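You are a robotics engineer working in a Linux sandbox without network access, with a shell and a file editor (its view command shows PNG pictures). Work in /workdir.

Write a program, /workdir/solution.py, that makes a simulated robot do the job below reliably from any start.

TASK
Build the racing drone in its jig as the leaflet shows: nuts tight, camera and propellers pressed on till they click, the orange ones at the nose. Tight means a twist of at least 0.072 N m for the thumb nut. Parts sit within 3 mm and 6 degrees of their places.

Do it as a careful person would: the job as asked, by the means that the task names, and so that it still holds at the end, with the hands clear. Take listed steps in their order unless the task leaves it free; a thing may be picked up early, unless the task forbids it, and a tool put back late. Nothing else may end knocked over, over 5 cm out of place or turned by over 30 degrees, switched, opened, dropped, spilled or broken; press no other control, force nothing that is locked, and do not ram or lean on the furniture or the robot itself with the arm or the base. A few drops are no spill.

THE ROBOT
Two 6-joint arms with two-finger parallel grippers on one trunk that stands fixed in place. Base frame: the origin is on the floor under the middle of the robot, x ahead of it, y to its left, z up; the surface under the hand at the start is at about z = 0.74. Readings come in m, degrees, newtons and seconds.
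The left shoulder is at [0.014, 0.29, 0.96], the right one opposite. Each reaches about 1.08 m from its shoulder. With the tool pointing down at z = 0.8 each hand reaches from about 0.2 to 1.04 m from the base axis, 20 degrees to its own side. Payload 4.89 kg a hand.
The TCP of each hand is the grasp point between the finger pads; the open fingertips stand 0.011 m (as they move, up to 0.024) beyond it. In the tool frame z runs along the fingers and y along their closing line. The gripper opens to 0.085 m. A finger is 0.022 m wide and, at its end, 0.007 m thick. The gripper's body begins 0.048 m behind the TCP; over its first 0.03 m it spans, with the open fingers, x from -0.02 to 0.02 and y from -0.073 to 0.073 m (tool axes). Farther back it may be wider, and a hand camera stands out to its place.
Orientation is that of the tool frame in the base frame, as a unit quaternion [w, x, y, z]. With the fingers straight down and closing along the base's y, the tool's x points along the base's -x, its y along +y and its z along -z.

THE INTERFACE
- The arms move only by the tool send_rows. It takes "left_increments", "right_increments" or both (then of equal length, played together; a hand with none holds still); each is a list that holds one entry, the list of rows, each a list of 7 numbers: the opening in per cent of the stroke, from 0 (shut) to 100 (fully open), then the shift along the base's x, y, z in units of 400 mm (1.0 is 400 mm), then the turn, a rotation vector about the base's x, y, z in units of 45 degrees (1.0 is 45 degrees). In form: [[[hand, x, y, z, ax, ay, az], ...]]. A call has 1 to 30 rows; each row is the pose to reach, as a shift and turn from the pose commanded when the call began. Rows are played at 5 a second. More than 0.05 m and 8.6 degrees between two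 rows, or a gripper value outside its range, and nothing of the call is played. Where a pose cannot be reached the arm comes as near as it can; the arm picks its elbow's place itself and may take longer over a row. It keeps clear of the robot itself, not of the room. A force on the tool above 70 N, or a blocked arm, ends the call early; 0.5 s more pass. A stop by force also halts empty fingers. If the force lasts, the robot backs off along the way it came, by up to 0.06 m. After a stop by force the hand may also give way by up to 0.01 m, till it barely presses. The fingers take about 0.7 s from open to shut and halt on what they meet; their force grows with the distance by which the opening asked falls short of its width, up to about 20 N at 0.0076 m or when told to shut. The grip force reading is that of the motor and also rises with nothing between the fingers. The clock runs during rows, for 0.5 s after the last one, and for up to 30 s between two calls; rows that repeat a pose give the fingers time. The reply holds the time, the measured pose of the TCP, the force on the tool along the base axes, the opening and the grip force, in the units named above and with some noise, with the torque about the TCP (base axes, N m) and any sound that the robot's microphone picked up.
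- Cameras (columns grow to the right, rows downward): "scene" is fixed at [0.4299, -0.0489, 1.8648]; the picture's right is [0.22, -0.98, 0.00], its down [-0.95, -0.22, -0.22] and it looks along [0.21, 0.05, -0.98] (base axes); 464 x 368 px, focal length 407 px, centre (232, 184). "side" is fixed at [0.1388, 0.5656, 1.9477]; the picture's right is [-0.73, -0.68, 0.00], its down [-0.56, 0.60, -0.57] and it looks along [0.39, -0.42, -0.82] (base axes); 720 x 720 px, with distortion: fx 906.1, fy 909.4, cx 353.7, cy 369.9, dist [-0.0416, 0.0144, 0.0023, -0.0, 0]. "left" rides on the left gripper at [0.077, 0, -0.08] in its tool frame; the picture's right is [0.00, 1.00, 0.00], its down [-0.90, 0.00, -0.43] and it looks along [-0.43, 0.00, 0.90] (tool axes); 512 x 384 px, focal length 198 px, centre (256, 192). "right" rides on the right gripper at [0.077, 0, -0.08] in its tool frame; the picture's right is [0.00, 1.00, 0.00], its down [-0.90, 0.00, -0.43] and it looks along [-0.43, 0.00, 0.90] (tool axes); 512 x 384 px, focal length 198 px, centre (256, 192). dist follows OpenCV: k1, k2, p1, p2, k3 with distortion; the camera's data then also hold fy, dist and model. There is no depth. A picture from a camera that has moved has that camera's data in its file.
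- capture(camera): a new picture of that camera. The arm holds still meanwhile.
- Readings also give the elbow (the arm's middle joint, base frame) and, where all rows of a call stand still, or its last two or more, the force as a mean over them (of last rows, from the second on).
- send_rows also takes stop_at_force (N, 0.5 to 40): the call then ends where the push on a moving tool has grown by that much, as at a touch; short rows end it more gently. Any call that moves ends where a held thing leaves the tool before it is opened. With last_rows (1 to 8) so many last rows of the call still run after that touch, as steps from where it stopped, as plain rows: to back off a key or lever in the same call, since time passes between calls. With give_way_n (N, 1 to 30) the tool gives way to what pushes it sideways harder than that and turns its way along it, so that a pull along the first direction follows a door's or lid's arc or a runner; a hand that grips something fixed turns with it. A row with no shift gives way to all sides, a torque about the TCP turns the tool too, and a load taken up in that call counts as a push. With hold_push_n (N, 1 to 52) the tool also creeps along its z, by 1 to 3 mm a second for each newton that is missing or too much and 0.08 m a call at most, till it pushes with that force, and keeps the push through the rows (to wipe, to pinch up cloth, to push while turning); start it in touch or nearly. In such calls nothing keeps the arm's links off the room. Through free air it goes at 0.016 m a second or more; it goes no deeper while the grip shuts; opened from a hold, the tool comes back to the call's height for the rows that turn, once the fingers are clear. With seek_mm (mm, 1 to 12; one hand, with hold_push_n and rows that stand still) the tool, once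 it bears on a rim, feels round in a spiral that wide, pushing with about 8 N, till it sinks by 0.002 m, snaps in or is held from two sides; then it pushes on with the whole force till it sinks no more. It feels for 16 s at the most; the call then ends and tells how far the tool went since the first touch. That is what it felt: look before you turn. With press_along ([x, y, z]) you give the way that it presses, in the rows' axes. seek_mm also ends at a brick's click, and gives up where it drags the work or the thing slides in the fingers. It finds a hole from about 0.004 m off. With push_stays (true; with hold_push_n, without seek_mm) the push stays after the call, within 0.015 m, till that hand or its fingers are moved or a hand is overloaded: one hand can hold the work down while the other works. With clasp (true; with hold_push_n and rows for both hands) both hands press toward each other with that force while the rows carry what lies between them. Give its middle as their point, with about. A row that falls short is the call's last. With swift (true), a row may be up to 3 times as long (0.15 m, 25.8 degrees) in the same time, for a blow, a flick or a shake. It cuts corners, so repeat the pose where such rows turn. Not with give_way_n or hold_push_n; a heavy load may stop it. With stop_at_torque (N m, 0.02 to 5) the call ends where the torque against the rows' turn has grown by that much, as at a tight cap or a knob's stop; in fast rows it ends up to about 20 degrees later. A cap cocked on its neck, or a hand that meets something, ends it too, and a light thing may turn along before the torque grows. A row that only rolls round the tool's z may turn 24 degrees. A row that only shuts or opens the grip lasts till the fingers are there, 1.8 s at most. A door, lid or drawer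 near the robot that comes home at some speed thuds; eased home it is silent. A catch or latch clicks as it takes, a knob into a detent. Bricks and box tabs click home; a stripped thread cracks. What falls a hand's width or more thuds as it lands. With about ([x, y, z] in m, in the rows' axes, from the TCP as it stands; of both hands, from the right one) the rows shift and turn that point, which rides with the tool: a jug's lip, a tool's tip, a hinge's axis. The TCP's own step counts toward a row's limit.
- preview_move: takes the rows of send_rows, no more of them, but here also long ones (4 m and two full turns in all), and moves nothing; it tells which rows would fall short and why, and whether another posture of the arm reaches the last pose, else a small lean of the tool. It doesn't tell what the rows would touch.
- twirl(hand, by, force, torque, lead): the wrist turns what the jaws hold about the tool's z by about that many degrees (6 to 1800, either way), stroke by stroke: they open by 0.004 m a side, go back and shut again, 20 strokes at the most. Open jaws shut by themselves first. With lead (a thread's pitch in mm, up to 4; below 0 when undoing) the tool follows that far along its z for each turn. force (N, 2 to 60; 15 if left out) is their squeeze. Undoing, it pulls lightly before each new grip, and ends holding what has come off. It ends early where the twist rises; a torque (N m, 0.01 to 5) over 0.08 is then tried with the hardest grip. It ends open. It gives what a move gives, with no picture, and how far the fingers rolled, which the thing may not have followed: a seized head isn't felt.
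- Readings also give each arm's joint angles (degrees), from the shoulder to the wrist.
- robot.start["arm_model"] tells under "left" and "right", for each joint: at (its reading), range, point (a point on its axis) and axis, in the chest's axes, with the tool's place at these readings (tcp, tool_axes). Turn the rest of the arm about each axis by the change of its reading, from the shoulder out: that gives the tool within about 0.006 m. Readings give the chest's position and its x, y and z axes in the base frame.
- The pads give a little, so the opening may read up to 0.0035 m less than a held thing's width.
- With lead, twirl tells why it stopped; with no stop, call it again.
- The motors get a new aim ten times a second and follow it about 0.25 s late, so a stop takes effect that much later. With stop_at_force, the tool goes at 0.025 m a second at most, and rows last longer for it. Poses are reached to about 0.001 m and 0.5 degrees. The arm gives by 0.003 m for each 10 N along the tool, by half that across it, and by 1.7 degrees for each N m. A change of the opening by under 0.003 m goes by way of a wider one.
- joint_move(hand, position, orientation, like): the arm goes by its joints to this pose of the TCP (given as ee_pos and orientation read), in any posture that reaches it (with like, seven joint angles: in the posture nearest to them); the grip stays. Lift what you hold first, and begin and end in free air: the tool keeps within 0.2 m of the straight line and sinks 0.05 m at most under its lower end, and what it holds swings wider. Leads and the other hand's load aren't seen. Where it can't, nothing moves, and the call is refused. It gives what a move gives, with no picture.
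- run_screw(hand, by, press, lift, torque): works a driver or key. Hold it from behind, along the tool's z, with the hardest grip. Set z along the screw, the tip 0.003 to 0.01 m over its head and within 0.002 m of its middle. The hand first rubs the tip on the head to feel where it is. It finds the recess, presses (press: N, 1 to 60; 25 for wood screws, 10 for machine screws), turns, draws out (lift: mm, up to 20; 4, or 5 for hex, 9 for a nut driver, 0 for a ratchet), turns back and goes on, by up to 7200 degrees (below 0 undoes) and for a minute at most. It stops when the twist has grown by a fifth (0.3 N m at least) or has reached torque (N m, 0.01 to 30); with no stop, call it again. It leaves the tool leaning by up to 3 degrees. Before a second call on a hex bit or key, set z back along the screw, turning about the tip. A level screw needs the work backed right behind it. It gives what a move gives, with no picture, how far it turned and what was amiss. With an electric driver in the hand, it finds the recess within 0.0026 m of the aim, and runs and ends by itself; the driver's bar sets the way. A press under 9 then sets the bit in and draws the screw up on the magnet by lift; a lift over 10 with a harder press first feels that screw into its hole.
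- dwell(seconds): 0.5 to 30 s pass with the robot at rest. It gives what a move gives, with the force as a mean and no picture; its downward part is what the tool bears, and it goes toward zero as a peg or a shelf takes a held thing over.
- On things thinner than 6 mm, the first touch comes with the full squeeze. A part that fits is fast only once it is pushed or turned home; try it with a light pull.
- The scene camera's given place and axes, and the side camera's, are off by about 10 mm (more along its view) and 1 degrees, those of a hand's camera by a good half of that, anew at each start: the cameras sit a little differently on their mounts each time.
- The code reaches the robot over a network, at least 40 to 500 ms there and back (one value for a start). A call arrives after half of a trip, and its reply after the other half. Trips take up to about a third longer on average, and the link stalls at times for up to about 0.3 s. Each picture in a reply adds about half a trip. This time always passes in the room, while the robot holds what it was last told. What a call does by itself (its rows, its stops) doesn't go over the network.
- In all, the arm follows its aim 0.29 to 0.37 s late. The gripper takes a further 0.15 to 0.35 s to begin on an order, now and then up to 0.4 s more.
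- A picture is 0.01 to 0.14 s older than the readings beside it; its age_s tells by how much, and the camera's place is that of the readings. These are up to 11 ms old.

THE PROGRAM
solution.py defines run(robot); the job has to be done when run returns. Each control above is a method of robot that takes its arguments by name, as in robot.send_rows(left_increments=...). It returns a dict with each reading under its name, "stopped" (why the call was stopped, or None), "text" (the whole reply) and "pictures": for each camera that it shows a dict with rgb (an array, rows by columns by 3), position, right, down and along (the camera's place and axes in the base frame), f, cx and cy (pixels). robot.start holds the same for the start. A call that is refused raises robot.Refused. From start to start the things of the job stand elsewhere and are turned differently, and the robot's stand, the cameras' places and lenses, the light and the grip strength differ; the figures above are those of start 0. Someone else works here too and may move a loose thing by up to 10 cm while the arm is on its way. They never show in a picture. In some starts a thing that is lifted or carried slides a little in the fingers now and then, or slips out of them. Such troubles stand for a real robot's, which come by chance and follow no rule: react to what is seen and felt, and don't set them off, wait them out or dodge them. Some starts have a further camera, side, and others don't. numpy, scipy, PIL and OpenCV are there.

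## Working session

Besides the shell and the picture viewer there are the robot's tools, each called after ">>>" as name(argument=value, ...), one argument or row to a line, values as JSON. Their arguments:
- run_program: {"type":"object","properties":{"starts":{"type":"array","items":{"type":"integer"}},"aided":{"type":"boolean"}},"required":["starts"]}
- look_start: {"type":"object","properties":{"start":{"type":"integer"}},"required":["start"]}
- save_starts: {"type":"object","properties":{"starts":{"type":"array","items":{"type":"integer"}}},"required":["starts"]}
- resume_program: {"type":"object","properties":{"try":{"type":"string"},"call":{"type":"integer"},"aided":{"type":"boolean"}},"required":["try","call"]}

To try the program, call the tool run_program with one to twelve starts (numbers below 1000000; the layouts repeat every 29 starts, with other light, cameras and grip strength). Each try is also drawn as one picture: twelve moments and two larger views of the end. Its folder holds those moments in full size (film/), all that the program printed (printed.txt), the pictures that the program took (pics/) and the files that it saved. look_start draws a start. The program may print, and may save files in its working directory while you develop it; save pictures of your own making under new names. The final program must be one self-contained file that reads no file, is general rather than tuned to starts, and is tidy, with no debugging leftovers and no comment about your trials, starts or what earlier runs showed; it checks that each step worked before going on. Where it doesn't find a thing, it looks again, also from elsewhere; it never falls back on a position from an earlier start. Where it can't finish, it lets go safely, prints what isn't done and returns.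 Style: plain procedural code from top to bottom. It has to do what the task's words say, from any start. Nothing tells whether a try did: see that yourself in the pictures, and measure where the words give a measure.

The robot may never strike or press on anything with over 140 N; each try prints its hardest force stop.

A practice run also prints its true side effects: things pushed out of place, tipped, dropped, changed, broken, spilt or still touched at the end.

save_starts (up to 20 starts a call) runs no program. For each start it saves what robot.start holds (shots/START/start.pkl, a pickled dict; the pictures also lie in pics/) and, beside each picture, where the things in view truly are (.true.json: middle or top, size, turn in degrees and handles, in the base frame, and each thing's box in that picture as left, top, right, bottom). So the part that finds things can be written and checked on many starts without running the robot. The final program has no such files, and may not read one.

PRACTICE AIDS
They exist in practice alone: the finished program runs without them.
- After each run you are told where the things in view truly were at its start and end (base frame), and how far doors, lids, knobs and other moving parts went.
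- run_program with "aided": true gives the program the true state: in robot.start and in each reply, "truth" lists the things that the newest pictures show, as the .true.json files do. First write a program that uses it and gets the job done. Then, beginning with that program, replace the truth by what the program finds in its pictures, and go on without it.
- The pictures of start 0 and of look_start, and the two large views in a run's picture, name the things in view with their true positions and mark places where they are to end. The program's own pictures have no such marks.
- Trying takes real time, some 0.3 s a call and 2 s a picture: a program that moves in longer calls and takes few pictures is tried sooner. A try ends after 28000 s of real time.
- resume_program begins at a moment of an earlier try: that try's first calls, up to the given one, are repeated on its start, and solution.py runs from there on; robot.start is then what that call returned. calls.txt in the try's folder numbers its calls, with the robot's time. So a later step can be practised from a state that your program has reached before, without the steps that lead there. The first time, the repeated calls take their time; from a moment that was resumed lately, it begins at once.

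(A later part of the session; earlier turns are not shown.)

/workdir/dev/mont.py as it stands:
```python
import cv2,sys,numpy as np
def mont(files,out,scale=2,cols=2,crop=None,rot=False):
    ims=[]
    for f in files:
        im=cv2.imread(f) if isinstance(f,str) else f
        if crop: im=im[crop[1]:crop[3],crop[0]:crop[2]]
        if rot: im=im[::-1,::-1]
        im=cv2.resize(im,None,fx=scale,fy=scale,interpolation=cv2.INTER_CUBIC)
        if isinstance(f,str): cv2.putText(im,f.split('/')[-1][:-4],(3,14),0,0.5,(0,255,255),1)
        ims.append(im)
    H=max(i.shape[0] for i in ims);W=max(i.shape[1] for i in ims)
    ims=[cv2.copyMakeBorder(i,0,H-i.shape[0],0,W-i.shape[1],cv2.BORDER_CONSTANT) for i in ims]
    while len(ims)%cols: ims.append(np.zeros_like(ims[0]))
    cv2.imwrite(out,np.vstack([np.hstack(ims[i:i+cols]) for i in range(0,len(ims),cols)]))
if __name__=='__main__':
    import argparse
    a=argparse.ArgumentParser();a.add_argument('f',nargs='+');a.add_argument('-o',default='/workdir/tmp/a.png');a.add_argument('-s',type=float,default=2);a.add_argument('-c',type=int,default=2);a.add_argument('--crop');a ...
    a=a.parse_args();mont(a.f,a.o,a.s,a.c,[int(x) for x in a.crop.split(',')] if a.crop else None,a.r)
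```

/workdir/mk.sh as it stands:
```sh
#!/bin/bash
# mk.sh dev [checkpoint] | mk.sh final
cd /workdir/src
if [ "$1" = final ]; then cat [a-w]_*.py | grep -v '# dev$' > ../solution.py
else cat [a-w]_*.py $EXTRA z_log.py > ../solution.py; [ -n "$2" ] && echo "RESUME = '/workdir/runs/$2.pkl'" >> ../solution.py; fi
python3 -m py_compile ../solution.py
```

```bash
cd /workdir; cat src/g_work.py src/z_log.py
```

```text
# ---------------------------------------------------------------- picking a part up

def examine(pictures, part):
    """Measures a part from close by. Tells whether it lies as it was thought to."""
    if not any(part is other for other in W["loose"]):
        return False
    shape, before, middle = SHAPES[part["kind"]], part["frame"], middle_of(part)
    if len(pictures) == 1:
        ways = [likeness(pictures[0], shape, turned(before, middle, (0, 0, yaw)), 10) for yaw in (0, 90, 180, 270)]
    else:
        sight = middle - lens_at(pictures[0])[:3, 3]
        ways = [likeness(pictures[1], shape, pose(sight * rise / sight[2]) @ before) for rise in (0, -9, -6, -3, 3, 6, 9)]
    part["frame"] = best_of((score + 0.1 * (number == 0), frame) for number, (score, frame) in enumerate(ways))[1]
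    measure(pictures, part)
    print("  examine", part["kind"], np.round([way[0] for way in ways], 2), xyz(part["frame"]), round(part["score"], 2), "moved", middle_of(part) - middle, "raw", round(part["raw"], 1))  # dev
    if part["score"] < 0.3:
        W["loose"] = without(W["loose"], part)
        take_stock(pictures[-1:])
    return part["score"] >= 0.3 and length(middle_of(part) - middle) < 15 and apart(before, part["frame"])[1] < 20


def beside(hand, tool, width, far):
    """A free pose to the near or the far side of another, for a second view of what lies under it."""
    sides = [tool @ pose((0, shift, 0)) for shift in (80, -80)]
    sides.sort(key=lambda side: apart(side, W["aim"][hand])[0], reverse=far)
    return next((side for side in sides if reachable(hand, side)
                 and not struck_by(apply(raised(side, -4), hand_points(width)), 11, None)), tool)


def pick_up(move, attempt):
    """Looks at a part from two places, grips it and lifts it. Tells whether the hand holds it."""
    part, hand, width, hold = move["part"], move["hand"], move["width"], move["hold"]
    above = overhead(part["frame"] @ hold, hand_points(width))
    travel(hand, beside(hand, above, width, attempt % 3 == 2), width + OPENING)
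    tag("A " + part["kind"])  # dev
    pictures = [look(hand)]
    take_stock(pictures)
    if not examine(pictures, part):
        return False
    travel(hand, raised(part["frame"] @ hold, 26))
    tag("B " + part["kind"])  # dev
    pictures.append(look(hand))
    if not examine(pictures, part):
        return False
    draw_relief()
    grip = part["frame"] @ hold
    if cost_of_pose(hand, grip, width, part)[0] > 100:
        print("  no room")  # dev
        return False
    glide(hand, raised(grip, 16), rest=0)
    glide(hand, grip, step=4, stop_at_force=4)
    if W["tool"][hand][2, 3] < grip[2, 3] + 1.5 and settle(hand, grip, 0.9):
        squeeze(hand, 0)
        say(hand, "shut")  # dev
        if abs(W["gap"][hand] - width) < 3:
            slip = (inverse(grip) @ W["tool"][hand])[:3, 3]
            load = {"kind": part["kind"], "hold": hold @ pose(slip * (1, 0, 1)), "width": W["gap"][hand]}
            W["load"][hand], W["loose"] = load, without(W["loose"], part)
            load["seen"] = seen_in_hand(hand, inverse(load["hold"]))[0]
            glide(hand, raised(W["aim"][hand], 10), step=5, rest=0)
            return True
        squeeze(hand, width + OPENING)
    say(hand, "grip failed")  # dev
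    part.setdefault("failures", []).append(hold)
    return False


def seen_in_hand(hand, before):
    """The load's pose in the tool's frame as a new picture shows it, and how many pixels that is from another pose."""
    tag("load " + W["load"][hand]["kind"])  # dev
    picture, shape = look(hand), SHAPES[W["load"][hand]["kind"]]
    tool = tool_at(picture)
    frame, _, met = fit([picture], shape, tool @ before, (2, 0.5, 2, 1, 4, 4), tool @ PINCH, spans=(7, 5, 3, 2, 2))
    points = edges_of(picture, shape, frame, lens_at(picture), 2)[0]
    shifts = length(pixels_of(picture, apply(frame, points)) - pixels_of(picture, apply(tool @ before, points)))
    change = inverse(PINCH) @ inverse(tool) @ frame @ inverse(before) @ PINCH  # dev
    print("  load", "seen" in W["load"][hand], change[:3, 3], turn_of(change), round(met, 2), "px", np.round(shifts.sum() / max(len(shifts), 1), 2))  # dev
    return inverse(tool) @ frame, shifts.mean() if met > 0.2 and len(shifts) else np.inf


def has_slid(hand):
    """Whether the load no longer sits in the fingers as it was gripped."""
    return seen_in_hand(hand, W["load"][hand]["seen"])[1] > 1.8


def still_holds(hand):
    """Whether a hand has its load. One that has lost it is opened."""
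    if abs(W["gap"][hand] - W["load"][hand]["width"]) > 3:
        say(hand, "LOST")  # dev
        W["load"][hand] = None
        squeeze(hand, 30)
    return W["load"][hand] is not None


# ---------------------------------------------------------------- putting a part down or on

def let_go(hand, frame):
    """Opens the fingers and lifts them clear. Gives the part as it should now stand."""
    load, W["load"][hand] = W["load"][hand], None
    squeeze(hand, load["width"] + OPENING)
    glide(hand, raised(W["aim"][hand], 10), raised(W["aim"][hand], 40), step=15)
    return {"kind": load["kind"], "frame": frame, "score": SURE}


def put_down(hand, goal):
    """Stands the load on the table."""
    tool = goal @ W["load"][hand]["hold"]
    travel(hand, raised(tool, 18))
    if still_holds(hand):
        has_slid(hand)  # dev
        lower(hand, [(tool[2, 3] + 6, 3), (tool[2, 3] - 6, 1.5)], 2.5)
        say(hand, f"put down {W['tool'][hand][2, 3] - tool[2, 3]:.1f}")  # dev
        W["loose"].append(let_go(hand, goal))


def set_aside(hand):
    """Stands the load on the handiest free spot."""
    load = W["load"][hand]
    draw_relief()
    goals = sum(free_spots({"kind": load["kind"], "frame": W["tool"][hand] @ inverse(load["hold"])}), [])
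    put_down(hand, min(goals, key=lambda goal: cost_of_pose(hand, goal @ load["hold"], round(load["width"]), None)[0]
                       + cost_of_going(hand, goal @ load["hold"])))


SEATING = {  # heights over the seat: where a part meets its stud or socket, where that guides it, and where it rests
    "arm": (48, 20, 0), "speed controller": (24, 19, 0), "flight controller": (15, 10, 0), "camera": (7.5, 4, 0),
    "standoff": (42, 33, 0), "top plate": (12, 7, 0), "nut": (8.5, 6.5, 3.3),
    "orange propeller": (9, 4, 0), "teal propeller": (9, 4, 0),
}
TIGHT = 0.12  # N m


def slip_on(hand, goal):
    """Lowers the load over its studs or into its socket, feeling for them where it bears on a rim.
    Tells whether it has gone onto them."""
    (entry, guided, rest), level = SEATING[W["load"][hand]["kind"]], goal[2, 3]
    settle(hand, raised(goal, entry + 4), 0.4 if entry < 10 else 0.7)
    say(hand, "settled")  # dev
    touched = lower(hand, [(level + entry - 3, 1), (level + rest + 3, 3), (level + rest - 4, 1)])
    height = W["tool"][hand][2, 3] - level
    say(hand, f"touch {height - rest:.1f} side {W['tool'][hand][:2, 3] - goal[:2, 3]}")  # dev
    for _ in range(3):
        if height < rest + 1.6 or abs(W["gap"][hand] - W["load"][hand]["width"]) > 3:
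            break
        play(hand, [W["aim"][hand]] * 3, hold_push_n=6, seek_mm=3, press_along=[0, 0, -1])
        before, height = height, W["tool"][hand][2, 3] - level
        say(hand, f"seek {height - rest:.1f} side {W['tool'][hand][:2, 3] - goal[:2, 3]}")  # dev
        if height > before - 1.5:
            break
    return touched and rest - 2.5 < height < guided


def clicks(kind):
    return kind == "camera" or kind.endswith("propeller")


def press_home(hand):
    """Presses the load down, harder each time, until it clicks. Tells whether it did."""
    for force in (10, 18, 26):
        if "snap" not in W["heard"] and "click" not in W["heard"]:
            lower(hand, [(W["tool"][hand][2, 3] - 5 - force / 3, 1)], force)
            say(hand, f"press {force}")  # dev
    return "snap" in W["heard"] or "click" in W["heard"]


def stroke(hand):
    """Opens the fingers, rolls them back, grips a nut lightly and rolls it clockwise until it resists.
    Tells whether it did."""
    start = W["aim"][hand]
    back = 160 - posture(hand, start)["pan"] * SIDE[hand] - unwound_yaw(hand, start)
    rows = [[gap / 0.85, 0, 0, 0, 0, 0, float(yaw) / 45]
            for gap, first, last in ((20, 0, back), (10.5, back, back - 320))
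            for yaw in np.linspace(first, last, int(abs(last - first) / 23.9) + 2)]
    reply = note(W["robot"].send_rows(**{hand + "_increments": [rows]}, stop_at_torque=0.05))
    W["aim"][hand] = W["tool"][hand] if reply["stopped"] else turned(start, start[:3, 3], (0, 0, back - 320))
    W["grip"][hand] = rows[-1][0]
    say(hand, f"stroke {W['tool'][hand][:3, 3]}")  # dev
    return bool(reply["stopped"])


def tighten(hand, goal):
    """Runs a nut down its stud with a light grip, then twists it tight. Tells whether it is tight."""
    squeeze(hand, 20)
    glide(hand, hand_pose(raised(goal, 0.8)[:3, 3], yaw_and_lean(W["aim"][hand])[0]), rest=1)
    for _ in range(8):
        resisted = stroke(hand)
        if W["gap"][hand] < 12:
            return False
        if resisted:
            break
    for _ in range(3):
        reply = note(W["robot"].twirl(hand=hand, by=720, force=15, torque=TIGHT, lead=0.5))
        W["aim"][hand] = W["tool"][hand]
        say(hand, f"twirl {W['tool'][hand][2, 3] - goal[2, 3]:.1f}")  # dev
        if reply["stopped"]:
            return "torque" in reply["stopped"]
    return False


def shows(picture, part):
    """Whether a picture shows a part where it should be."""
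    shape = SHAPES[part["kind"]]
    frame, _, met = fit([picture], shape, part["frame"], (2, 2, 0, 0, 0, 3))
    print("  seated", xyz(inverse(part["frame"]) @ frame), round(met, 2), round(likeness(picture, shape, frame)[0], 2))  # dev
    return max(likeness(picture, shape, frame)[0], met - 0.4) > 0.25 and apart(frame, part["frame"])[0] < 5


def sits(hand, part):
    """Whether a part is seen in its seat, from where the hand is or else from farther up."""
    tag("seated " + part["kind"])  # dev
    if shows(look(hand), part):
        return True
    tag("seated again")  # dev
    picture = view(middle_of(part), 190)
    return picture is not None and shows(picture, part)


def put_on(hand, seat, askew, wary):
    """Puts the load in its seat and fastens it; a seat that is askew is drawn back by that shift.
    Tells whether the part is there. If not, it is a loose part again."""
    kind, goal = W["load"][hand]["kind"], seat @ W["load"][hand]["hold"]
    hover = raised(goal, SEATING[kind][0] + 9)
    travel(hand, hover)
    if not still_holds(hand):
        return False
    W["heard"] = ""
    if (wary and has_slid(hand)) or not slip_on(hand, goal):
        say(hand, "NOT ON")  # dev
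        if still_holds(hand):
            tag("not on"); look(hand)  # dev
            glide(hand, raised(W["aim"][hand], hover[2, 3] - W["aim"][hand][2, 3]), step=3, rest=0)
            set_aside(hand)
        return False
    fast = tighten(hand, goal) if kind == "nut" else not clicks(kind) or press_home(hand)
    if fast and length(askew) > 1.4:
        glide(hand, pose(-askew) @ raised(W["aim"][hand], 0.5), step=1, stop_at_force=4)
        say(hand, f"straightened {askew}")  # dev
        seat = pose(-askew) @ seat
    part = let_go(hand, seat)
    if not sits(hand, part):
        print("  NOT SEATED")  # dev
        return False
    if kind == "nut" and not fast:
        W["loose"].append({**part, "frame": raised(seat, SEATING[kind][2])})
        return False
    W["built"].append({**part, "fast": fast})
    return True


# ---------------------------------------------------------------- the job

def steps():
    """The leaflet's steps: the kind of part, and the poses that it may have in its seat."""
    jig = W["jig"]
    return ([("arm", [jig @ flat(0, 0, 24.7, yaw)]) for yaw in (-45, 45, -135, 135)]
            + [("speed controller", [jig @ flat(0, 0, 30.3)]), ("flight controller", [jig @ flat(0, 0, 39.5)]),
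               ("camera", [jig @ flat(-50.8, 0, 24.8)])]
            + [("standoff", [jig @ flat(34 * x, 34 * y, 30.2, yaw) for yaw in ALL_ROUND]) for x, y in CORNERS]
            + [("top plate", [jig @ flat(0, 0, 60.5, yaw) for yaw in (0, 180)])]
            + [("nut", [jig @ flat(34 * x, 34 * y, 63.7, yaw) for yaw in ALL_ROUND]) for x, y in CORNERS]
            + [(("teal" if abs(yaw) < 90 else "orange") + " propeller",
                [jig @ flat(0, 0, 0, yaw) @ flat(125, 0, 49.8, turn) for turn in (0, 180)])
               for yaw in (45, -45, 135, -135)])


def motor_shift(seat):
    """How far a picture shows a motor from its place: the arms have some play on their studs."""
    tag("motor")  # dev
    picture = view(seat[:3, 3], 150)
    if picture:
        frame, _, met = fit([picture], WINDINGS, seat, (3, 3, 0, 0, 0, 0), spans=(8, 6, 4, 3, 2, 2))
        print("  motor", (frame - seat)[:2, 3], round(met, 2))  # dev
        if met > 0.5:
            return (frame - seat)[:3, 3]
    return np.zeros(3)


def hunt(kind, near):
    """Looks over the bench for a kind of part, first round a place."""
    places = CELLS[::45, ::55][W["bare"][::45, ::55]]
    for place in [near[:2], *places[length(places - near[:2]).argsort()]]:
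        tag("hunt " + kind)  # dev
        picture = view(np.append(place, W["table"]), 280)
        if picture:
            take_stock([picture])
        print("  hunt", kind, place, picture is not None)  # dev
        if of_kind(W["loose"], kind):
            return True
    return False


def next_move(kind, seats):
    """The move that seats a part of a kind, or else one that makes way for it; and whether it is the former."""
    draw_relief()
    parts = of_kind(W["loose"], kind)
    move = best_move(parts, seats, (0,) if kind == "nut" else FINE_PITCHES)
    final = move is not None
    for part in sorted(parts, key=lambda part: len(part.get("failures", []))):
        move = move or move_aside(part, seats)
    for depth in range(3 * (move is not None)):
        part = move["part"]
        others = move["in the way"] + crowding(part, part["frame"], 2, 10) + crowding(part, move["goal"], 5, 0)
        if not depth:
            others += [other for other in without(W["loose"], part) if floor_under(middle_of(other)) > W["table"]]
        clearing = next(filter(None, map(move_aside, others)), None)
        if clearing:
            move, final = clearing, False
    return move, final


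def install(kind, seats):
    """Brings a part of a kind to its seat. Tells whether it is there."""
    near, misses = W["jig"][:3, 3], 0
    for attempt in range(14):
        if not of_kind(W["loose"], kind) and not hunt(kind, near):
            return False
        askew = motor_shift(seats[0]) if kind.endswith("propeller") else np.zeros(3)
        move, final = next_move(kind, [pose(askew) @ seat for seat in seats])
        if move is None:
            print("NO MOVE", [xyz(part["frame"]) for part in of_kind(W["loose"], kind)])  # dev
            return False
        hand, near = move["hand"], middle_of(move["part"])
        print("MOVE", move["part"]["kind"], hand, "final" if final else "aside", round(move["cost"]), xyz(move["part"]["frame"]), "tool", np.r_[yaw_and_lean(move["part"]["frame"] @ move["hold"])], "->", xyz(move["goal"]), np.r_[yaw_and_lean(move["goal"] @ move["hold"])])  # dev
        if not pick_up(move, attempt):
            continue
        if not final:
            put_down(hand, move["goal"])
        elif put_on(hand, move["goal"], askew, misses % 3 < 2):
            return True
        near, misses = W["tool"][hand][:3, 3], misses + final
    return False


def prepare():
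    """Finds the jig, sights in both cameras and takes stock of the bench."""
    if resumed():  # dev
        return True  # dev
    if not find_jig():
        return False
    round_jig, over_bench = [], []
    for hand in HANDS:
        tag("cal")  # dev
        round_jig += sight_in(hand)
        tag("survey")  # dev
        over_bench += survey(hand)
        park(hand)
    take_stock(over_bench)
    map_bench(over_bench + round_jig)
    print("jig", xyz(W["jig"]), "stock", [(part["kind"], round(float(part["score"]), 2)) for part in W["loose"]])  # dev
    return len(W["sighted"]) == 2


def build():
    """Goes through the leaflet's steps. Gives the parts that are not in place."""
    if not prepare():
        return ["all parts, as the jig was not found"]
    for kind, seats in steps()[len(W["built"]):]:
        checkpoint()  # dev
        if not install(kind, seats):
            if skip(kind, seats):  # dev
                continue  # dev
            break
    return [kind for kind, _ in steps()[len(W["built"]):]]


def run(robot):
    begin(robot)
    try:
        missing = build()
    except robot.Refused as refusal:
        missing = [f"all after the first {len(W['built'])} parts, as a move was refused: {refusal}"]
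    for hand in HANDS:
        W["aim"][hand] = W["tool"][hand]
        if W["load"][hand]:
            set_aside(hand)
    for hand in HANDS:
        park(hand)
    missing += [f"{part['kind']} (no click was heard)" for part in W["built"] if not part["fast"]]
    print("Not done: " + ", ".join(missing) if missing else "The drone is built.")


# ---- development only
import pickle as _pk, time as _tm, traceback as _tb, sys as _sys, os as _os
np.set_printoptions(suppress=True, linewidth=170, precision=2)
class _Log:
    n = 0
    def clear(s): s.n = 0
    def append(s, e):
        name, kw, r = e; s.n += name not in ("tag", "start")
        if isinstance(r, dict) and r.get("pictures"):
            r = dict(r, pictures={k: dict(p, rgb=cv2.imencode(".png", p["rgb"])[1].tobytes()) for k, p in r["pictures"].items()})
        with open("log.pk2", "wb" if name == "start" else "ab") as f: _pk.dump((name, kw, r), f)
LOG = _Log()
RESUME = None
class _Spy:
    def __init__(s, robot):
        s._r = robot; s.start = robot.start; s.Refused = robot.Refused; LOG.append(("start", {}, robot.start))
    def __getattr__(s, name):
        def call(**kw):
            try:
                t0 = _tm.time(); r = getattr(s._r, name)(**kw); r["real"] = _tm.time() - t0
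            except s.Refused as e:
                LOG.append((name, kw, {"refused": str(e)})); raise
            LOG.append((name, kw, r)); return r
        return call
def tag(t): LOG.append(("tag", {}, t))
def xyz(f): return np.r_[f[:3, 3], yaw_of(f)]
def _n(): return LOG.n + W.get("n0", 0)
def extra(r): return [l for l in r["text"].split("\n") if not l.startswith(("left_", "right_", "chest", "clock", "stops so")) and "joints allow" not in l]
def say(hand, t=""):
    r = W["reply"]; e = W["tool"][hand][:3, 3] - W["aim"][hand][:3, 3]
    print(f"  #{_n()} t={r['clock']} r={r.get('real', 0):.0f} {t}: err", e, "F", W["force"][hand], "T", r[hand + "_torque"], "gap", round(W["gap"][hand], 1), *[x.replace("the force on the tool changed by as much as was asked; the commanded pose now lies on the row's line, as far along as the tool got", "FORCE") for x in extra(r)])
def checkpoint():
    print("CHECKPOINT", _n(), "built", len(W["built"]), "cpu", round(_tm.process_time()))
    keep = {k: v for k, v in W.items() if k not in ("robot", "reply", "heights", "owners", "costs", "drawn")}
    if "bench" in keep: keep["bench"] = keep["bench"][::4, ::4].copy()
    _pk.dump(keep, open(f"ck{_n()}.pkl", "wb"))
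def resumed():
    if not RESUME: return False
    W.update(_pk.load(open(RESUME, "rb"))); W["bench"] = np.kron(W["bench"], np.ones((4, 4))).astype(np.float32)
    W["n0"] = int(RESUME.split("ck")[-1][:-4]); note(W["robot"].start)
    return True
_run = run
def run(robot):
    t = _tm.time(); out = _sys.stdout; _sys.stdout = open("out.txt", "w", buffering=1)
    try:
        _run(_Spy(robot))
    except Exception:
        _tb.print_exc(file=_sys.stdout); _tb.print_exc(limit=-2, file=out)
    finally:
        _sys.stdout.close(); _sys.stdout = out
        import resource; print("MB", resource.getrusage(0).ru_maxrss // 1024, "real", round(_tm.time() - t), "cpu", round(_tm.process_time()), "".join(open("out.txt").readlines()[-1:])[:300])
def skip(kind, seats): return False
```

```bash
cd /workdir; cp solution.py tmp/solution_013.py; ./mk.sh dev; cat dev/mock.py; cat dev/sol.py; ls runs
```

```text
"""dev: a crude kinematic stand-in for the robot, to run the logic offline"""
import sys,os,pickle,time,types
import numpy as np, cv2
src=open('/workdir/solution.py').read(); G={'__name__':'s'}; exec(compile(src,'/workdir/solution.py','exec'),G)
globals().update({k:v for k,v in G.items() if not k.startswith('__')})
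RGB={WHITE:(215,213,205),GREY:(130,130,135),DARK:(25,25,28),RED:(190,25,25),ORANGE:(235,120,30),GOLD:(190,150,35),GREEN:(20,90,45),TEAL:(20,170,170),BLUE:(20,80,190),PURPLE:(90,30,150)}
class Refused(Exception): pass
class Mock:
    Refused=Refused
    def __init__(s,layout,hook=None):
        K=pickle.load(open(f'/workdir/tmp/W{layout}.pkl','rb')); s.K=K; s.hook=hook
        s.parts=[dict(kind=p['kind'],frame=p['frame'].copy()) for p in K['loose']]; s.jig=K['jig']
        st=pickle.load(open(f'/workdir/shots/{layout}/start.pkl','rb'))
        s.tool={h:hand_pose(1000*np.array(st[h+'_ee_pos'])) for h in HANDS}; s.gap={h:85. for h in HANDS}; s.held={h:None for h in HANDS}; s.t=0; s.turns=0; s.n=0
        s.start=s.reply(); s.start.update({k:st[k] for k in ('arm_model','chest position')}); s.start['pictures']={h:s.shot(h) for h in HANDS}
    def reply(s,stopped=None,**kw):
        r=dict(stopped=stopped,text=stopped or '',clock=round(s.t,1),pictures={},**kw)
        for h in HANDS:
            x,y,z,w=Rotation.from_matrix(s.tool[h][:3,:3]).as_quat()
            r.update({h+'_ee_pos':list(s.tool[h][:3,3]/1000),h+'_orientation':[w,x,y,z],h+'_finger_gap':s.gap[h]/1000,h+'_wrist_force':[0,0,0],h+'_torque':[0,0,0],h+'_finger_force':0})
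        return r
    def shot(s,h):
        lens=s.tool[h]@LENS; S=2; im=np.empty((384*S,512*S,3),np.uint8); im[:]=TABLE_RGB; inv=inverse(lens); items=[]
        for sh,f in [(SHAPES['jig'],s.jig),(hand_shape(s.gap[h]),s.tool[h])]+[(SHAPES[p['kind']],p['frame']) for p in s.parts]:
            for so in sh['solids'][(3 if f is s.tool[h] else 0):]:
                c=apply(f,so['corners']); q=apply(inv,c)
                if q[:,2].min()>3 or f is s.tool[h]: items.append((c[:,2].max()-(30 if f is s.tool[h] else 0),q,so['colour']))
        for _,q,col in sorted(items,key=lambda i:i[0]):
            px=((q[:,:2]/np.maximum(q[:,2:],5)*198+(256,192))*S-0.5).clip(-4000,4000)
            cv2.fillConvexPoly(im,cv2.convexHull(np.rint(px*16).astype(np.int32)),RGB[col],cv2.LINE_8,4)
        im=cv2.GaussianBlur(cv2.resize(im,(512,384),interpolation=cv2.INTER_AREA),(0,0),0.6)
        return dict(rgb=im,position=lens[:3,3]/1000,right=lens[:3,0],down=lens[:3,1],along=lens[:3,2],f=198.,cx=256,cy=192)
    def capture(s,camera): s.t+=.3; return dict(stopped=None,text='',pictures={camera:s.shot(camera)})
    def floor(s,p):
        l=inverse(s.jig)@p['frame']; r=length(l[:2,3])
        z={'arm':(3,24.7),'speed controller':(3,30.3),'flight controller':(3,39.5),'camera':(60,24.8),'standoff':(52,30.2),'top plate':(3,60.5),'nut':(52,67),'orange propeller':(128,49.8),'teal propeller':(128,49.8)}[p['kind']]
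        if r<z[0] and p['frame'][2,2]>.9 and l[2,3]>z[1]-6: return p['frame'][2,3]-740-z[1]
        return apply(p['frame'],SHAPES[p['kind']]['corners'])[:,2].min()-740
    def grip(s,h,want):
        if s.held[h]:
            if want>s.gap[h]: s.held[h]=None; s.gap[h]=want
            return
        if want<s.gap[h]:
            for p in s.parts:
                q=apply(inverse(s.tool[h])@p['frame'],SKINS[p['kind']]); q=q[(abs(q[:,0])<11)&(q[:,2]<reach_of_tips(s.gap[h]-9))&(q[:,2]>-14)&(abs(q[:,1])<s.gap[h]/2+1)]
                if len(q) and np.ptp(q[:,1])>want:
                    p['frame']=pose(-s.tool[h][:3,1]*(q[:,1].max()+q[:,1].min())/2)@p['frame']
                    s.held[h]=(p,inverse(s.tool[h])@p['frame']); s.gap[h]=np.ptp(q[:,1]); return
        s.gap[h]=want
    def send_rows(s,left_increments=None,right_increments=None,**o):
        h='left' if left_increments else 'right'; rows=(left_increments or right_increments)[0]; st=s.tool[h]; s.t+=.8; s.n+=1
        assert 1<=len(rows)<=30,len(rows)
        for r in rows:
            assert 0<=r[0]<=100 and all(isinstance(v,(int,float)) for v in r),r
            g=pose(np.array(r[1:4])*400)@turned(st,st[:3,3],np.array(r[4:])*45); d,a=apart(g,s.tool[h])
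            assert d<=50 and (a<=8.6 or (a<=24 and d<.01)),(d,a)
            if not posture(h,g)['spare']>0: print('MOCK out of reach',g[:3,3])
            s.tool[h]=g; s.t+=.2
            if s.held[h]:
                p,rel=s.held[h]; p['frame']=g@rel
                if 'stop_at_torque' in o:
                    s.turns+=a
                    if s.turns>2150: s.turns=0; p['frame']=raised(p['frame'],803.7-p['frame'][2,3]); s.held[h]=(p,inverse(g)@p['frame']); return s.reply('the torque grew')
                elif s.floor(p)<-.01 and 'stop_at_force' in o:
                    s.tool[h]=raised(g,-s.floor(p)); p['frame']=s.tool[h]@rel
                    return s.reply('force',**({'heard':'snap'} if clicks(p['kind']) else {}))
                if s.hook and s.hook(s,h,p): s.held[h]=None; s.gap[h]=0; return s.reply('the held thing left the tool')
            s.grip(h,r[0]*.85)
        return s.reply()
    def twirl(s,hand,**o): s.t+=13; s.held[hand]=None; s.gap[hand]=22; return s.reply('the twist at the wrist rose to the torque asked for')
if __name__=='__main__':
    os.makedirs('/workdir/tmp/m',exist_ok=True); os.chdir('/workdir/tmp/m')
    for l in sys.argv[1:]:
        m=Mock(int(l)); G['LOG'].clear(); G['run'](m); print(l,'sim time',round(m.t),m.n)
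"""dev: loads the sources as one module and replays logs"""
import sys,glob,pickle,os,types,time
sys.path.insert(0,'/workdir/dev')
_src=''.join(open(f).read() for f in sorted(glob.glob('/workdir/src/[a-w]_*.py')))
open('/workdir/tmp/whole.py','w').write(_src)
exec(compile(_src,'/workdir/tmp/whole.py','exec'))
from mont import mont
def tag(t): pass
np.set_printoptions(suppress=True,linewidth=190,precision=2)
def load(run): return pickle.load(open(glob.glob(f'/workdir/runs/{run}*/log.pkl')[0],'rb'))
def replay(run,fresh=True,starts=True,hook=None):
    L=load(run); P=[]; t=None; n=0
    for name,kw,rep in L:
        if name=='start':
            if fresh: begin(types.SimpleNamespace(start=rep))
            else: note(rep)
            if hook: hook()
            if starts and fresh:
                for h in HANDS:
                    if h in rep['pictures']: p=picture_of(h,rep['pictures'][h]); p.update(tag='start',n=0,truth=rep.get('truth'),gap=W['gap'][h]); P.append(p)
            continue
        if name=='tag': t=rep; continue
        n+=1
        if name=='capture':
            if kw['camera'] in HANDS:
                p=picture_of(kw['camera'],rep['pictures'][kw['camera']]); p.update(tag=t,n=n,truth=rep.get('truth'),gap=W['gap'][kw['camera']]); P.append(p); t=None
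        elif 'left_ee_pos' in rep: note(rep)
    return P
def old005():
    import logs
    begin(types.SimpleNamespace(start=pickle.load(open('/workdir/shots/0/start.pkl','rb'))))
    st=W['reply']; P=[]; mount0()
    for h in HANDS: picture_of(h,st['pictures'][h])
    for s in logs.snaps('005_start0'):
        note(s['at']); p=picture_of(s['hand'],s); p['tag']=s['tag']; p['gap']=W['gap'][s['hand']]; P.append(p)
    return P
def mount0():
    W['sighted']=set(HANDS)
    W['mount']['left']=pose((0.021,-3.513,9.685),(-0.594,-0.637,0.068)); W['mount']['right']=pose((0.096,5.373,2.088),(-0.172,-0.145,-0.023))
PAL=np.array([(255,0,255),(112,134,154),(60,0,0),(255,255,255),(150,150,150),(0,0,0),(255,0,0),(255,130,0),(255,230,0),(0,160,0),(0,220,220),(0,60,255),(140,40,200)],np.uint8)
def bgr(p): return np.ascontiguousarray(p['rgb'].clip(0,255).astype(np.uint8)[:,:,::-1])
def labels(p): return np.ascontiguousarray(PAL[p['colours']][:,:,::-1])
def overlay(p,items,size=400,pad=12,whole=False,img=None):
    """items: (shape,frame)"""
    im=bgr(p) if img is None else img
    if whole: lo,hi=np.array([0,0]),np.array([512,384])
    else:
        c=np.vstack([pixels_of(p,apply(f,s['corners'])) for s,f in items]); m=(c.min(0)+c.max(0))/2; r=min(np.ptp(c,axis=0).max()/2+pad,256)
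        lo,hi=np.rint(m-r).astype(int),np.rint(m+r).astype(int)
    sc=size/(hi-lo)[0]
    M=np.array([[sc,0,(0.5-lo[0])*sc-0.5],[0,sc,(0.5-lo[1])*sc-0.5]])
    im=cv2.warpAffine(im,M,(size,int(round((hi-lo)[1]*sc))),flags=cv2.INTER_CUBIC)
    for s,f in items:
        pts,found,ac,_=edges_of(p,s,f,lens_at(p),2)
        for q in found: cv2.circle(im,tuple(np.rint(M@np.r_[q,1]).astype(int).tolist()),1,(0,0,255),-1)
        for q in pixels_of(p,apply(f,pts)): cv2.circle(im,tuple(np.rint(M@np.r_[q,1]).astype(int).tolist()),1,(0,255,0),-1)
    return im
def xyz(f): return np.r_[f[:3,3],yaw_of(f)]
S10=[0,1,3,4,9,10,14,19,23,27]
def load(run): return pickle.load(open(glob.glob(f'/workdir/runs/{run}/log.pkl')[0],'rb'))
def startup(run):
    P=replay(run)
    i0=[i for i,p in enumerate(P) if p['tag']=='cal']; i1=[i for i,p in enumerate(P) if p['tag']=='survey']
    sc,W['jig']=best_of(spot_jig(p) for p in P[:i0[0]+1]); pics=[]
    for h,a,b in zip(HANDS,i0,i1):
        assert fit_mount(h,P[a:b]); pics=P[b:b+3]+pics+P[a:b]
    return pics
def benchpic(scale=0.5):
    im=np.zeros((*MAP_SIZE,3),np.uint8); im[np.kron(W['bare'],np.ones((CELL,CELL)))>0]=(120,90,60)
    b=W['bench']; im[b>0]=np.stack([np.minimum(b+60,255)]*3,-1)[b>0]
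    for t in known_things():
        for so in SHAPES[t['kind']]['solids']:
            c=(apply(t['frame'],so['corners'])[:,:2]-MAP_CORNER)[:,::-1]
            cv2.fillConvexPoly(im,cv2.convexHull(np.rint(c).astype(np.int32)),PAL[so['colour']][::-1].tolist())
    for h in HANDS: y=int(W['wall'][h]*SIDE[h]-MAP_CORNER[1]); cv2.line(im,(y,0),(y,1199),(0,0,255),2)
    return cv2.resize(im[::-1,::-1],None,fx=scale,fy=scale,interpolation=cv2.INTER_AREA)
import json
NAMES={'motor arm':'arm','push-on propeller':'propeller','thumb nut':'nut'}
def truth(s): return json.load(open(glob.glob(f'/workdir/shots/{s%29}/pics/*scene*.true.json')[0]))['things']
def compare(s):
    o=[]
    for t in truth(s):
        k=NAMES.get(t['name'],t['name']); c=1000*np.array(t['centre'])
        d=[middle_of(p)-c for p in W['loose'] if p['kind'].endswith(k)]
        d=min(d,key=length) if d else np.full(3,999.)
        if length(d)>(3 if k not in('arm','speed controller') else 7): o.append((k,c,d.round(1)))
    return o
def resume_at(run, ck):
    L=load(run); begin(types.SimpleNamespace(start=L[0][2]))
    W.update(pickle.load(open(f'/workdir/runs/{ck}.pkl','rb'))); W['bench']=np.kron(W['bench'],np.ones((4,4))).astype(np.float32)
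    return replay(run,fresh=False)

def load(run):
    d=f'/workdir/runs/{run}' if not run.startswith('/') else run
    if os.path.exists(d+'/log.pkl'): return pickle.load(open(d+'/log.pkl','rb'))
    L=[]; f=open(d+'/log.pk2','rb')
    while True:
        try: e=pickle.load(f)
        except EOFError: return L
        if isinstance(e[2],dict):
            for p in e[2].get('pictures',{}).values(): p['rgb']=cv2.imdecode(np.frombuffer(p['rgb'],np.uint8),1)
        L.append(e)
003_start0
004_start0
005_start0
006_start10
006_start23
006_start3
006_start9
007_start0
008_start0
009_start0
010_start0
010_start1
010_start10
010_start14
010_start19
010_start23
010_start27
010_start3
010_start4
010_start9
011_start0
011_start4
012_start0
013_start11
013_start12
013_start13
013_start15
013_start16
013_start17
013_start2
013_start3
013_start5
013_start6
013_start7
013_start8
```

```bash
cd /workdir; for l in 0 14 23; do timeout 180 python dev/mock.py $l 2>&1 | tail -5; cp tmp/m/out.txt tmp/m/out_$l.txt; grep -E "NOT|LOST|failed|seek|hunt|NO MOVE|aside|straightened" tmp/m/out.txt | cut -c1-200 | head -20; done
```

```text
MB 192 real 38 cpu 40 The drone is built.

0 sim time 967 343
MOVE arm left aside 21 [908.49 -62.68 740.    73.21] tool [-31.79  -6.32 -10.2 ] -> [ 513.43 -164.81  740.     60.  ] [-45.    -8.49  -8.49]
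MOVE camera left aside 33 [1036.79  237.69  740.    153.91] tool [-26.09 -10.56 -21.55] -> [700.23 128.18 740.   150.  ] [-30.   -12.   -20.78]
MOVE nut right aside 18 [ 971.91 -271.56  739.3     5.  ] tool [-55.    -9.83  -6.88] -> [620. -90. 740.   0.] [-60.   -10.39  -6.  ]
MOVE nut right aside 17 [ 975.63 -371.43  739.3     0.  ] tool [-75.   -11.59  -3.11] -> [ 620. -114.  740.    0.] [-75.   -11.59  -3.11]
MB 192 real 36 cpu 37 The drone is built.

14 sim time 892 311
MOVE standoff right aside 3 [707.76 -63.91 747.6   -5.  ] tool [-5. -0. -0.] -> [524.  -2. 740.   0.] [ 0.  0. -0.]
MB 195 real 48 cpu 50 Not done: standoff, top plate, nut, nut, nut, nut, teal propeller, teal propeller, orange propeller, orange propeller

23 sim time 906 374
MOVE standoff right aside 6 [807.01 -50.66 747.6   -5.  ] tool [-65.  -0.  -0.] -> [624.   2. 740.   0.] [-60.  -0.  -0.]
MOVE camera left aside 64 [1110.87  227.07  740.    178.64] tool [ -1.36  -1.14 -47.99] -> [671.65 178.   740.   180.  ] [ -0.  -0. -48.]
MOVE standoff right aside 56 [ 840.49 -322.82  745.82 -176.53] tool [  3.47   2.12 -34.94] -> [624. -66. 740. -90.] [ 90. -55.   0.]
  #276 t=455.0 r=0 NOT ON: err [0. 0. 0.] F [0 0 0] T [0, 0, 0] gap 11.7 
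  #297 t=491.2 r=0 NOT ON: err [0. 0. 0.] F [0 0 0] T [0, 0, 0] gap 11.7 
  #317 t=527.1 r=0 NOT ON: err [ 0. -0.  0.] F [0 0 0] T [0, 0, 0] gap 11.7 
  #338 t=563.3 r=0 NOT ON: err [0. 0. 0.] F [0 0 0] T [0, 0, 0] gap 11.7 
  #359 t=599.5 r=0 NOT ON: err [0. 0. 0.] F [0 0 0] T [0, 0, 0] gap 11.7 
  #379 t=635.4 r=0 NOT ON: err [0. 0. 0.] F [0 0 0] T [0, 0, 0] gap 11.7 
  #400 t=671.6 r=0 NOT ON: err [0. 0. 0.] F [0 0 0] T [0, 0, 0] gap 11.7 
  #421 t=707.8 r=0 NOT ON: err [ 0. -0.  0.] F [0 0 0] T [0, 0, 0] gap 11.7 
  #441 t=743.7 r=0 NOT ON: err [ 0. -0.  0.] F [0 0 0] T [0, 0, 0] gap 11.7 
  #462 t=779.9 r=0 NOT ON: err [0. 0. 0.] F [0 0 0] T [0, 0, 0] gap 11.7 
  #483 t=816.1 r=0 NOT ON: err [0. 0. 0.] F [0 0 0] T [0, 0, 0] gap 11.7 
  #503 t=852.0 r=0 NOT ON: err [0. 0. 0.] F [0 0 0] T [0, 0, 0] gap 11.7 
  #524 t=888.2 r=0 NOT ON: err [0. 0. 0.] F [0 0 0] T [0, 0, 0] gap 11.7 
```

```bash
cd /workdir; grep -H "aside" runs/013_*/out.txt | cut -c1-230; cat dev/again.py; cat dev/t20.py
```

```text
runs/013_start11/out.txt:MOVE standoff right aside 5 [719.61 -49.11 747.65  -5.  ] tool [-35.  -0.  -0.] -> [524.   2. 740.   0.] [-30.  -0.  -0.]
runs/013_start11/out.txt:MOVE standoff right aside 50 [ 640.08 -110.28  745.82  -69.98] tool [110.02  32.89  11.98] -> [524. -18. 740. -60.] [120.   -47.63 -27.5 ]
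runs/013_start12/out.txt:MOVE nut right aside 18 [ 812.27 -500.94  739.3     5.  ] tool [-85.   -11.95  -1.05] -> [ 552. -182.  740.    0.] [-90. -12.   0.]
runs/013_start13/out.txt:MOVE nut right aside 20 [ 841.37 -453.43  739.3     0.  ] tool [-15.    -3.11 -11.59] -> [ 660. -178.  740.    0.] [-15.    -3.11 -11.59]
runs/013_start15/out.txt:MOVE standoff right aside 3 [738.05 -63.45 747.36   0.  ] tool [ 0.  0. -0.] -> [524.  -2. 740.   0.] [ 0.  0. -0.]
runs/013_start15/out.txt:MOVE arm left aside 6 [875.45 592.37 740.   112.44] tool [-7.56 -0.   -0.  ] -> [506.57  79.19 740.   120.  ] [-0. -0. -0.]
runs/013_start15/out.txt:MOVE arm left aside 18 [1058.38  373.94  740.    112.04] tool [  7.04   1.47 -11.91] -> [506.57  75.19 740.   120.  ] [ 15.     3.11 -11.59]
runs/013_start15/out.txt:MOVE arm left aside 18 [1058.63  374.55  740.    111.72] tool [  6.72   1.41 -11.92] -> [506.57  75.19 740.   120.  ] [ 15.     3.11 -11.59]
runs/013_start15/out.txt:MOVE arm left aside 18 [1054.67  373.81  740.    111.93] tool [  6.93   1.45 -11.91] -> [506.57  75.19 740.   120.  ] [ 15.     3.11 -11.59]
runs/013_start15/out.txt:MOVE arm left aside 18 [1054.05  373.95  740.    112.07] tool [  7.07   1.48 -11.91] -> [506.57  75.19 740.   120.  ] [ 15.     3.11 -11.59]
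runs/013_start15/out.txt:MOVE arm left aside 18 [1058.98  375.78  740.    111.92] tool [  6.92   1.45 -11.91] -> [506.57  75.19 740.   120.  ] [ 15.     3.11 -11.59]
runs/013_start15/out.txt:MOVE arm left aside 18 [1049.55  465.04  740.   -111.31] tool [ -6.31  -1.32 -11.93] -> [ 506.57  208.81  740.   -120.  ] [-15.    -3.11 -11.59]
runs/013_start15/out.txt:MOVE arm left aside 18 [1056.78  375.27  740.    112.23] tool [  7.23   1.51 -11.9 ] -> [506.57  75.19 740.   120.  ] [ 15.     3.11 -11.59]
runs/013_start15/out.txt:MOVE arm left aside 18 [1053.34  462.6   740.   -111.12] tool [ -6.12  -1.28 -11.93] -> [ 506.57  208.81  740.   -120.  ] [-15.    -3.11 -11.59]
runs/013_start16/out.txt:MOVE nut right aside 20 [ 782.66 -422.6   739.3    -5.  ] tool [55.   -9.83  6.88] -> [ 576. -130.  740.    0.] [ 60.   -10.39   6.  ]
runs/013_start17/out.txt:MOVE arm left aside 1 [ 510.39  186.44  740.   -101.02] tool [48.98  0.   -0.  ] -> [396.    75.15 740.   -90.  ] [60.  0. -0.]
runs/013_start3/out.txt:MOVE standoff right aside 50 [651.05 -88.22 745.82 -84.53] tool [95.47 34.84  3.34] -> [524. -10. 740. -90.] [ 90. -55.   0.]
runs/013_start3/out.txt:MOVE nut right aside 32 [ 746.84 -449.28  739.3    -5.  ] tool [-95.   -23.91   2.09] -> [ 588. -130.  740.    0.] [-90. -24.   0.]
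runs/013_start6/out.txt:MOVE standoff right aside 3 [518.39 -52.24 747.81   0.  ] tool [ 0.  0. -0.] -> [472.   2. 740.   0.] [ 0.  0. -0.]
runs/013_start6/out.txt:MOVE standoff right aside 34 [ 698.16 -482.22  739.8     0.  ] tool [-60.   -20.78 -12.  ] -> [ 516. -126.  740.    0.] [-60.   -20.78 -12.  ]
runs/013_start6/out.txt:MOVE nut right aside 18 [ 667.22 -441.34  739.3     0.  ] tool [-105.    -11.59    3.11] -> [ 488. -122.  740.    0.] [-105.    -11.59    3.11]
runs/013_start6/out.txt:MOVE nut right aside 19 [ 784.69 -424.14  739.3     0.  ] tool [-45.    -8.49  -8.49] -> [ 492. -126.  740.   30.] [-15.    -3.11 -11.59]
runs/013_start7/out.txt:MOVE nut right aside 37 [ 745.57 -453.33  739.3     0.  ] tool [-45.   -16.97 -16.97] -> [ 624. -126.  740.    0.] [-45.   -16.97 -16.97]
runs/013_start7/out.txt:MOVE nut right aside 17 [ 848.64 -397.81  739.3     0.  ] tool [-90. -12.   0.] -> [ 624. -126.  740.    0.] [-90. -12.   0.]
runs/013_start8/out.txt:MOVE standoff right aside 3 [ 688.11 -166.89  747.38    0.  ] tool [ 0.  0. -0.] -> [ 472. -118.  740.    0.] [ 0.  0. -0.]
"""replays a run's own solution.py against its log; hook(ns) may patch functions"""
import sys,os,io,pickle,types,contextlib
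sys.path.insert(0,'/workdir/dev')
import sol
class Done(Exception): pass
class Fake:
    class Refused(Exception): pass
    def __init__(s,L): s.L=[e for e in L if e[0] not in('tag',)]; s.start=s.L[0][2]; s.i=0
    def __getattr__(s,name):
        def call(**kw):
            s.i+=1
            if s.i>=len(s.L) or s.L[s.i][0]!=name: raise Done(f'{s.i} {name}')
            return s.L[s.i][2]
        return call
def again(run,hook,src=None):
    ns={}; code=open(src or f'/workdir/runs/{run}/solution.py').read()
    exec(compile(code,'solution','exec'),ns)
    r=Fake(sol.load(run)); ns.update(tag=lambda t:None,checkpoint=lambda:None,_n=lambda:r.i); hook(ns,r)
    buf=io.StringIO()
    try:
        with contextlib.redirect_stdout(buf): ns['_run'](r)
    except Done as e: print(run,'diverged',e)
    return ns,buf.getvalue()
import sys; sys.path.insert(0,'/workdir/dev')
from sol import *
def pics(run):
    cks=sorted(glob.glob(f'/workdir/runs/{run}/ck*.pkl'),key=lambda f:int(f.split('ck')[-1][:-4]))
    return resume_at(run,run+'/'+os.path.basename(cks[0])[:-4])
if __name__=='__main__':
  for run in sys.argv[1:]:
    P=pics(run); print(run)
    last={}
    seated=[p['n'] for p in P if p['tag']=='seated arm']
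    for k,yaw in enumerate((-45,45,-135,135)):
        seat=W['jig']@flat(0,0,0,yaw)@flat(125,0,49.8); o=[]
        for p in P:
            if p['n']<seated[k] or 'propeller' in str(p['tag']): continue
            px=pixels_of(p,apply(seat,WINDINGS['corners'])); s=seat[:3,3]-lens_at(p)[:3,3]
            if (colours_at(p,px)==UNSEEN).any() or length(s)>260 or length(s[:2])>-s[2]*0.9: continue
            f,_,met=fit([p],WINDINGS,seat,(3,3,0,0,0,0),spans=(7,5,3,2,2))
            if met>0.7: d=(inverse(seat)@f)[:2,3]; o.append(f"{p['n']}{p['hand'][0]}:{str(p['tag']).replace('seated ','S.').replace('load ','L.')[:6]} {d[1]:.1f}")
        print(' ',yaw,' | '.join(o))
```

```bash
cd /workdir; cat src/x6.py | head -60; cat src/x_common.py; ls runs/013_start11; cat dev/pics.py
```

```text
def creep(hand, height, force=2.5, step=0.8):
    drop = W["tool"][hand][2, 3] - height
    return bool(glide(hand, raised(W["aim"][hand], -drop), step=step, rest=1, stop_at_force=force)["stopped"])


def rows_call(hand, rows, **options):
    """rows: (gap, dz, yaw change)"""
    start = W["aim"][hand]
    reply = note(W["robot"].send_rows(**{hand + "_increments": [[[g / 0.85, 0, 0, dz / 400, 0, 0, a / 45] for g, dz, a in rows]]}, **options))
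    g, dz, a = rows[-1]
    W["grip"][hand] = g / 0.85
    W["aim"][hand] = raised(turned(start, start[:3, 3], (0, 0, a)), dz)
    if reply["stopped"] or "hold_push_n" in options:
        W["aim"][hand] = W["tool"][hand]
    return reply


def ramp(a, b, step=23.9):
    n = int(np.ceil(abs(b - a) / step))
    return list(np.linspace(a, b, n + 1)[1:])


def run_down(hand, goal, shut, opened, torque, L=160):
    mid = -posture(hand, W["aim"][hand])["pan"] * SIDE[hand]
    total = 0
    for k in range(10):
        now = unwound_yaw(hand, W["aim"][hand])
        if k == 0:
            rows = [(0, 0, a) for a in ramp(0, min(mid - L - now, -5))]
            back = 0
        else:
            dz = max(goal[2, 3] + 1.2 - W["aim"][hand][2, 3], -1.0)
            back = mid + L - now
            rows = [(opened, 0, 0), (opened, dz, 0)][:1] + [(opened, 0, a) for a in ramp(0, back)] + [(shut, 0, back)] + [(shut, 0, a) for a in ramp(back, back - 2 * L)]
            rows = rows[:30]
        try:
            reply = rows_call(hand, rows, stop_at_torque=torque)
        except W["robot"].Refused as e:
            print("refused", e); return
        turn = now + back - unwound_yaw(hand, W["tool"][hand]); total += turn
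        say(hand, f"stroke {len(rows)} rows turn {turn:.0f} total {total:.0f} h {W['tool'][hand][2, 3] - goal[2, 3]:.1f} side {W['tool'][hand][:2, 3] - goal[:2, 3]} J {reply[hand + '_joint angles'][-1]} ff {reply[hand + '_finger_force']}")
        if reply["stopped"] and k > 0 or W["gap"][hand] < 11.5:
            break
        if k == 1:
            glide(hand, raised(W["aim"][hand], goal[2, 3] + 1.5 - W["aim"][hand][2, 3]), gap=opened, rest=0)


def H(hand, goal):
    return f"h {W['tool'][hand][2, 3] - goal[2, 3]:.1f} side {W['tool'][hand][:2, 3] - goal[:2, 3]}"


def get(number):
    kind, seats = steps()[number]
    for _ in range(5):
        move, final = next_move(kind, seats)
        if pick_up(move):
            if final:
                break
JIG=flat(766.85,-30.05,740,-0.07)
def settle(hand, goal, tolerance=0.35):
    bias=np.zeros(3)
    for attempt in range(4):
        aim=pose(-bias)@goal
        play(hand,[raised(aim@flat(0,0,0,1.3),3),aim,aim,aim])
        error=W["tool"][hand][:3,3]-goal[:3,3]
        if length(error[:2])<tolerance: break
        bias+=0.7*error
    say(hand,f"settle{attempt}")
def pick(h,place,yaw,width,opening,clear=1.2,lean=(0,0),top=860):
    T=hand_pose((place[0],place[1],740+clear),yaw,lean)@pose((0,0,-reach_of_tips(width)))
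    glide(h,raised(W["aim"][h],max(0,top-W["aim"][h][2,3])),raised(T,top-T[2,3]),raised(T,25),gap=opening)
    glide(h,T,step=4,stop_at_force=5); settle(h,T); tag("pregrip"); look(h)
    play(h,[W["aim"][h]]*6,gap=0); say(h,"gripped"); G=W["tool"][h]
    glide(h,raised(W["aim"][h],top-T[2,3])); say(h,"lifted"); tag("lifted"); look(h)
    return G
def put(h,T,hover,opening,top=860,press=0):
    glide(h,raised(T,top-T[2,3]),raised(T,hover)); settle(h,raised(T,hover)); tag("hover"); look(h)
    for k in range(3):
        glide(h,raised(W["aim"][h],T[2,3]-3-W["aim"][h][2,3]),step=2,rest=0,stop_at_force=3); say(h,"down"); print("above seat",W["tool"][h][2,3]-T[2,3],"side",W["tool"][h][:2,3]-T[:2,3])
        if W["tool"][h][2,3]-T[2,3]<1.5: break
    for k in range(press):
        play(h,[raised(W["aim"][h],-1.5)]*3); say(h,"press"); print("above seat",W["tool"][h][2,3]-T[2,3])
        if W["force"][h][2]>32: break
    if press: play(h,[W["tool"][h]]*3)
    tag("down"); look(h)
    play(h,[W["aim"][h]]*4,gap=opening); say(h,"open")
    glide(h,raised(W["aim"][h],top-T[2,3])); say(h,"up"); tag("done"); look(h)
calls.txt
ck111.pkl
ck137.pkl
ck160.pkl
ck183.pkl
ck206.pkl
ck228.pkl
ck253.pkl
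ck274.pkl
ck300.pkl
ck48.pkl
ck90.pkl
film
film.png
log.pk2
out.txt
pics
printed.txt
solution.py
"""pics.py RUN n1 n2 ... : montage of captures with call number in given ranges (a-b) or tag match; crop=x0,y0,x1,y1 z=zoom"""
import sys; sys.path.insert(0,'/workdir/dev')
from sol import *
run=sys.argv[1]; sel=[a for a in sys.argv[2:] if '=' not in a]; o=dict(a.split('=') for a in sys.argv[2:] if '=' in a)
ims=[]
for r in run.split(','):
  L=load(r); n=0; t=''
  for name,kw,rep in L:
    if name=='start': continue
    if name=='tag': t=rep; continue
    n+=1
    if name=='capture':
        ok=any((int(s.split('-')[0])<=n<=int(s.split('-')[-1])) if s[0].isdigit() else t.startswith(s) for s in sel)
        if ok:
            im=np.ascontiguousarray(rep['pictures'][kw['camera']]['rgb'][:,:,::-1])
            if 'crop' in o: x0,y0,x1,y1=map(int,o['crop'].split(',')); im=im[y0:y1,x0:x1]
            z=float(o.get('z',1)); im=cv2.resize(im,None,fx=z,fy=z,interpolation=cv2.INTER_CUBIC)
            cv2.putText(im,f'{r[-2:]} {n} {t}',(3,14),0,0.45,(0,255,255),1); ims.append(im)
        t=''
c=int(o.get('c',3))
while len(ims)%c: ims.append(ims[0]*0)
cv2.imwrite('/workdir/tmp/p.png',np.vstack([np.hstack(ims[i:i+c]) for i in range(0,len(ims),c)])); print(len(ims))
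```

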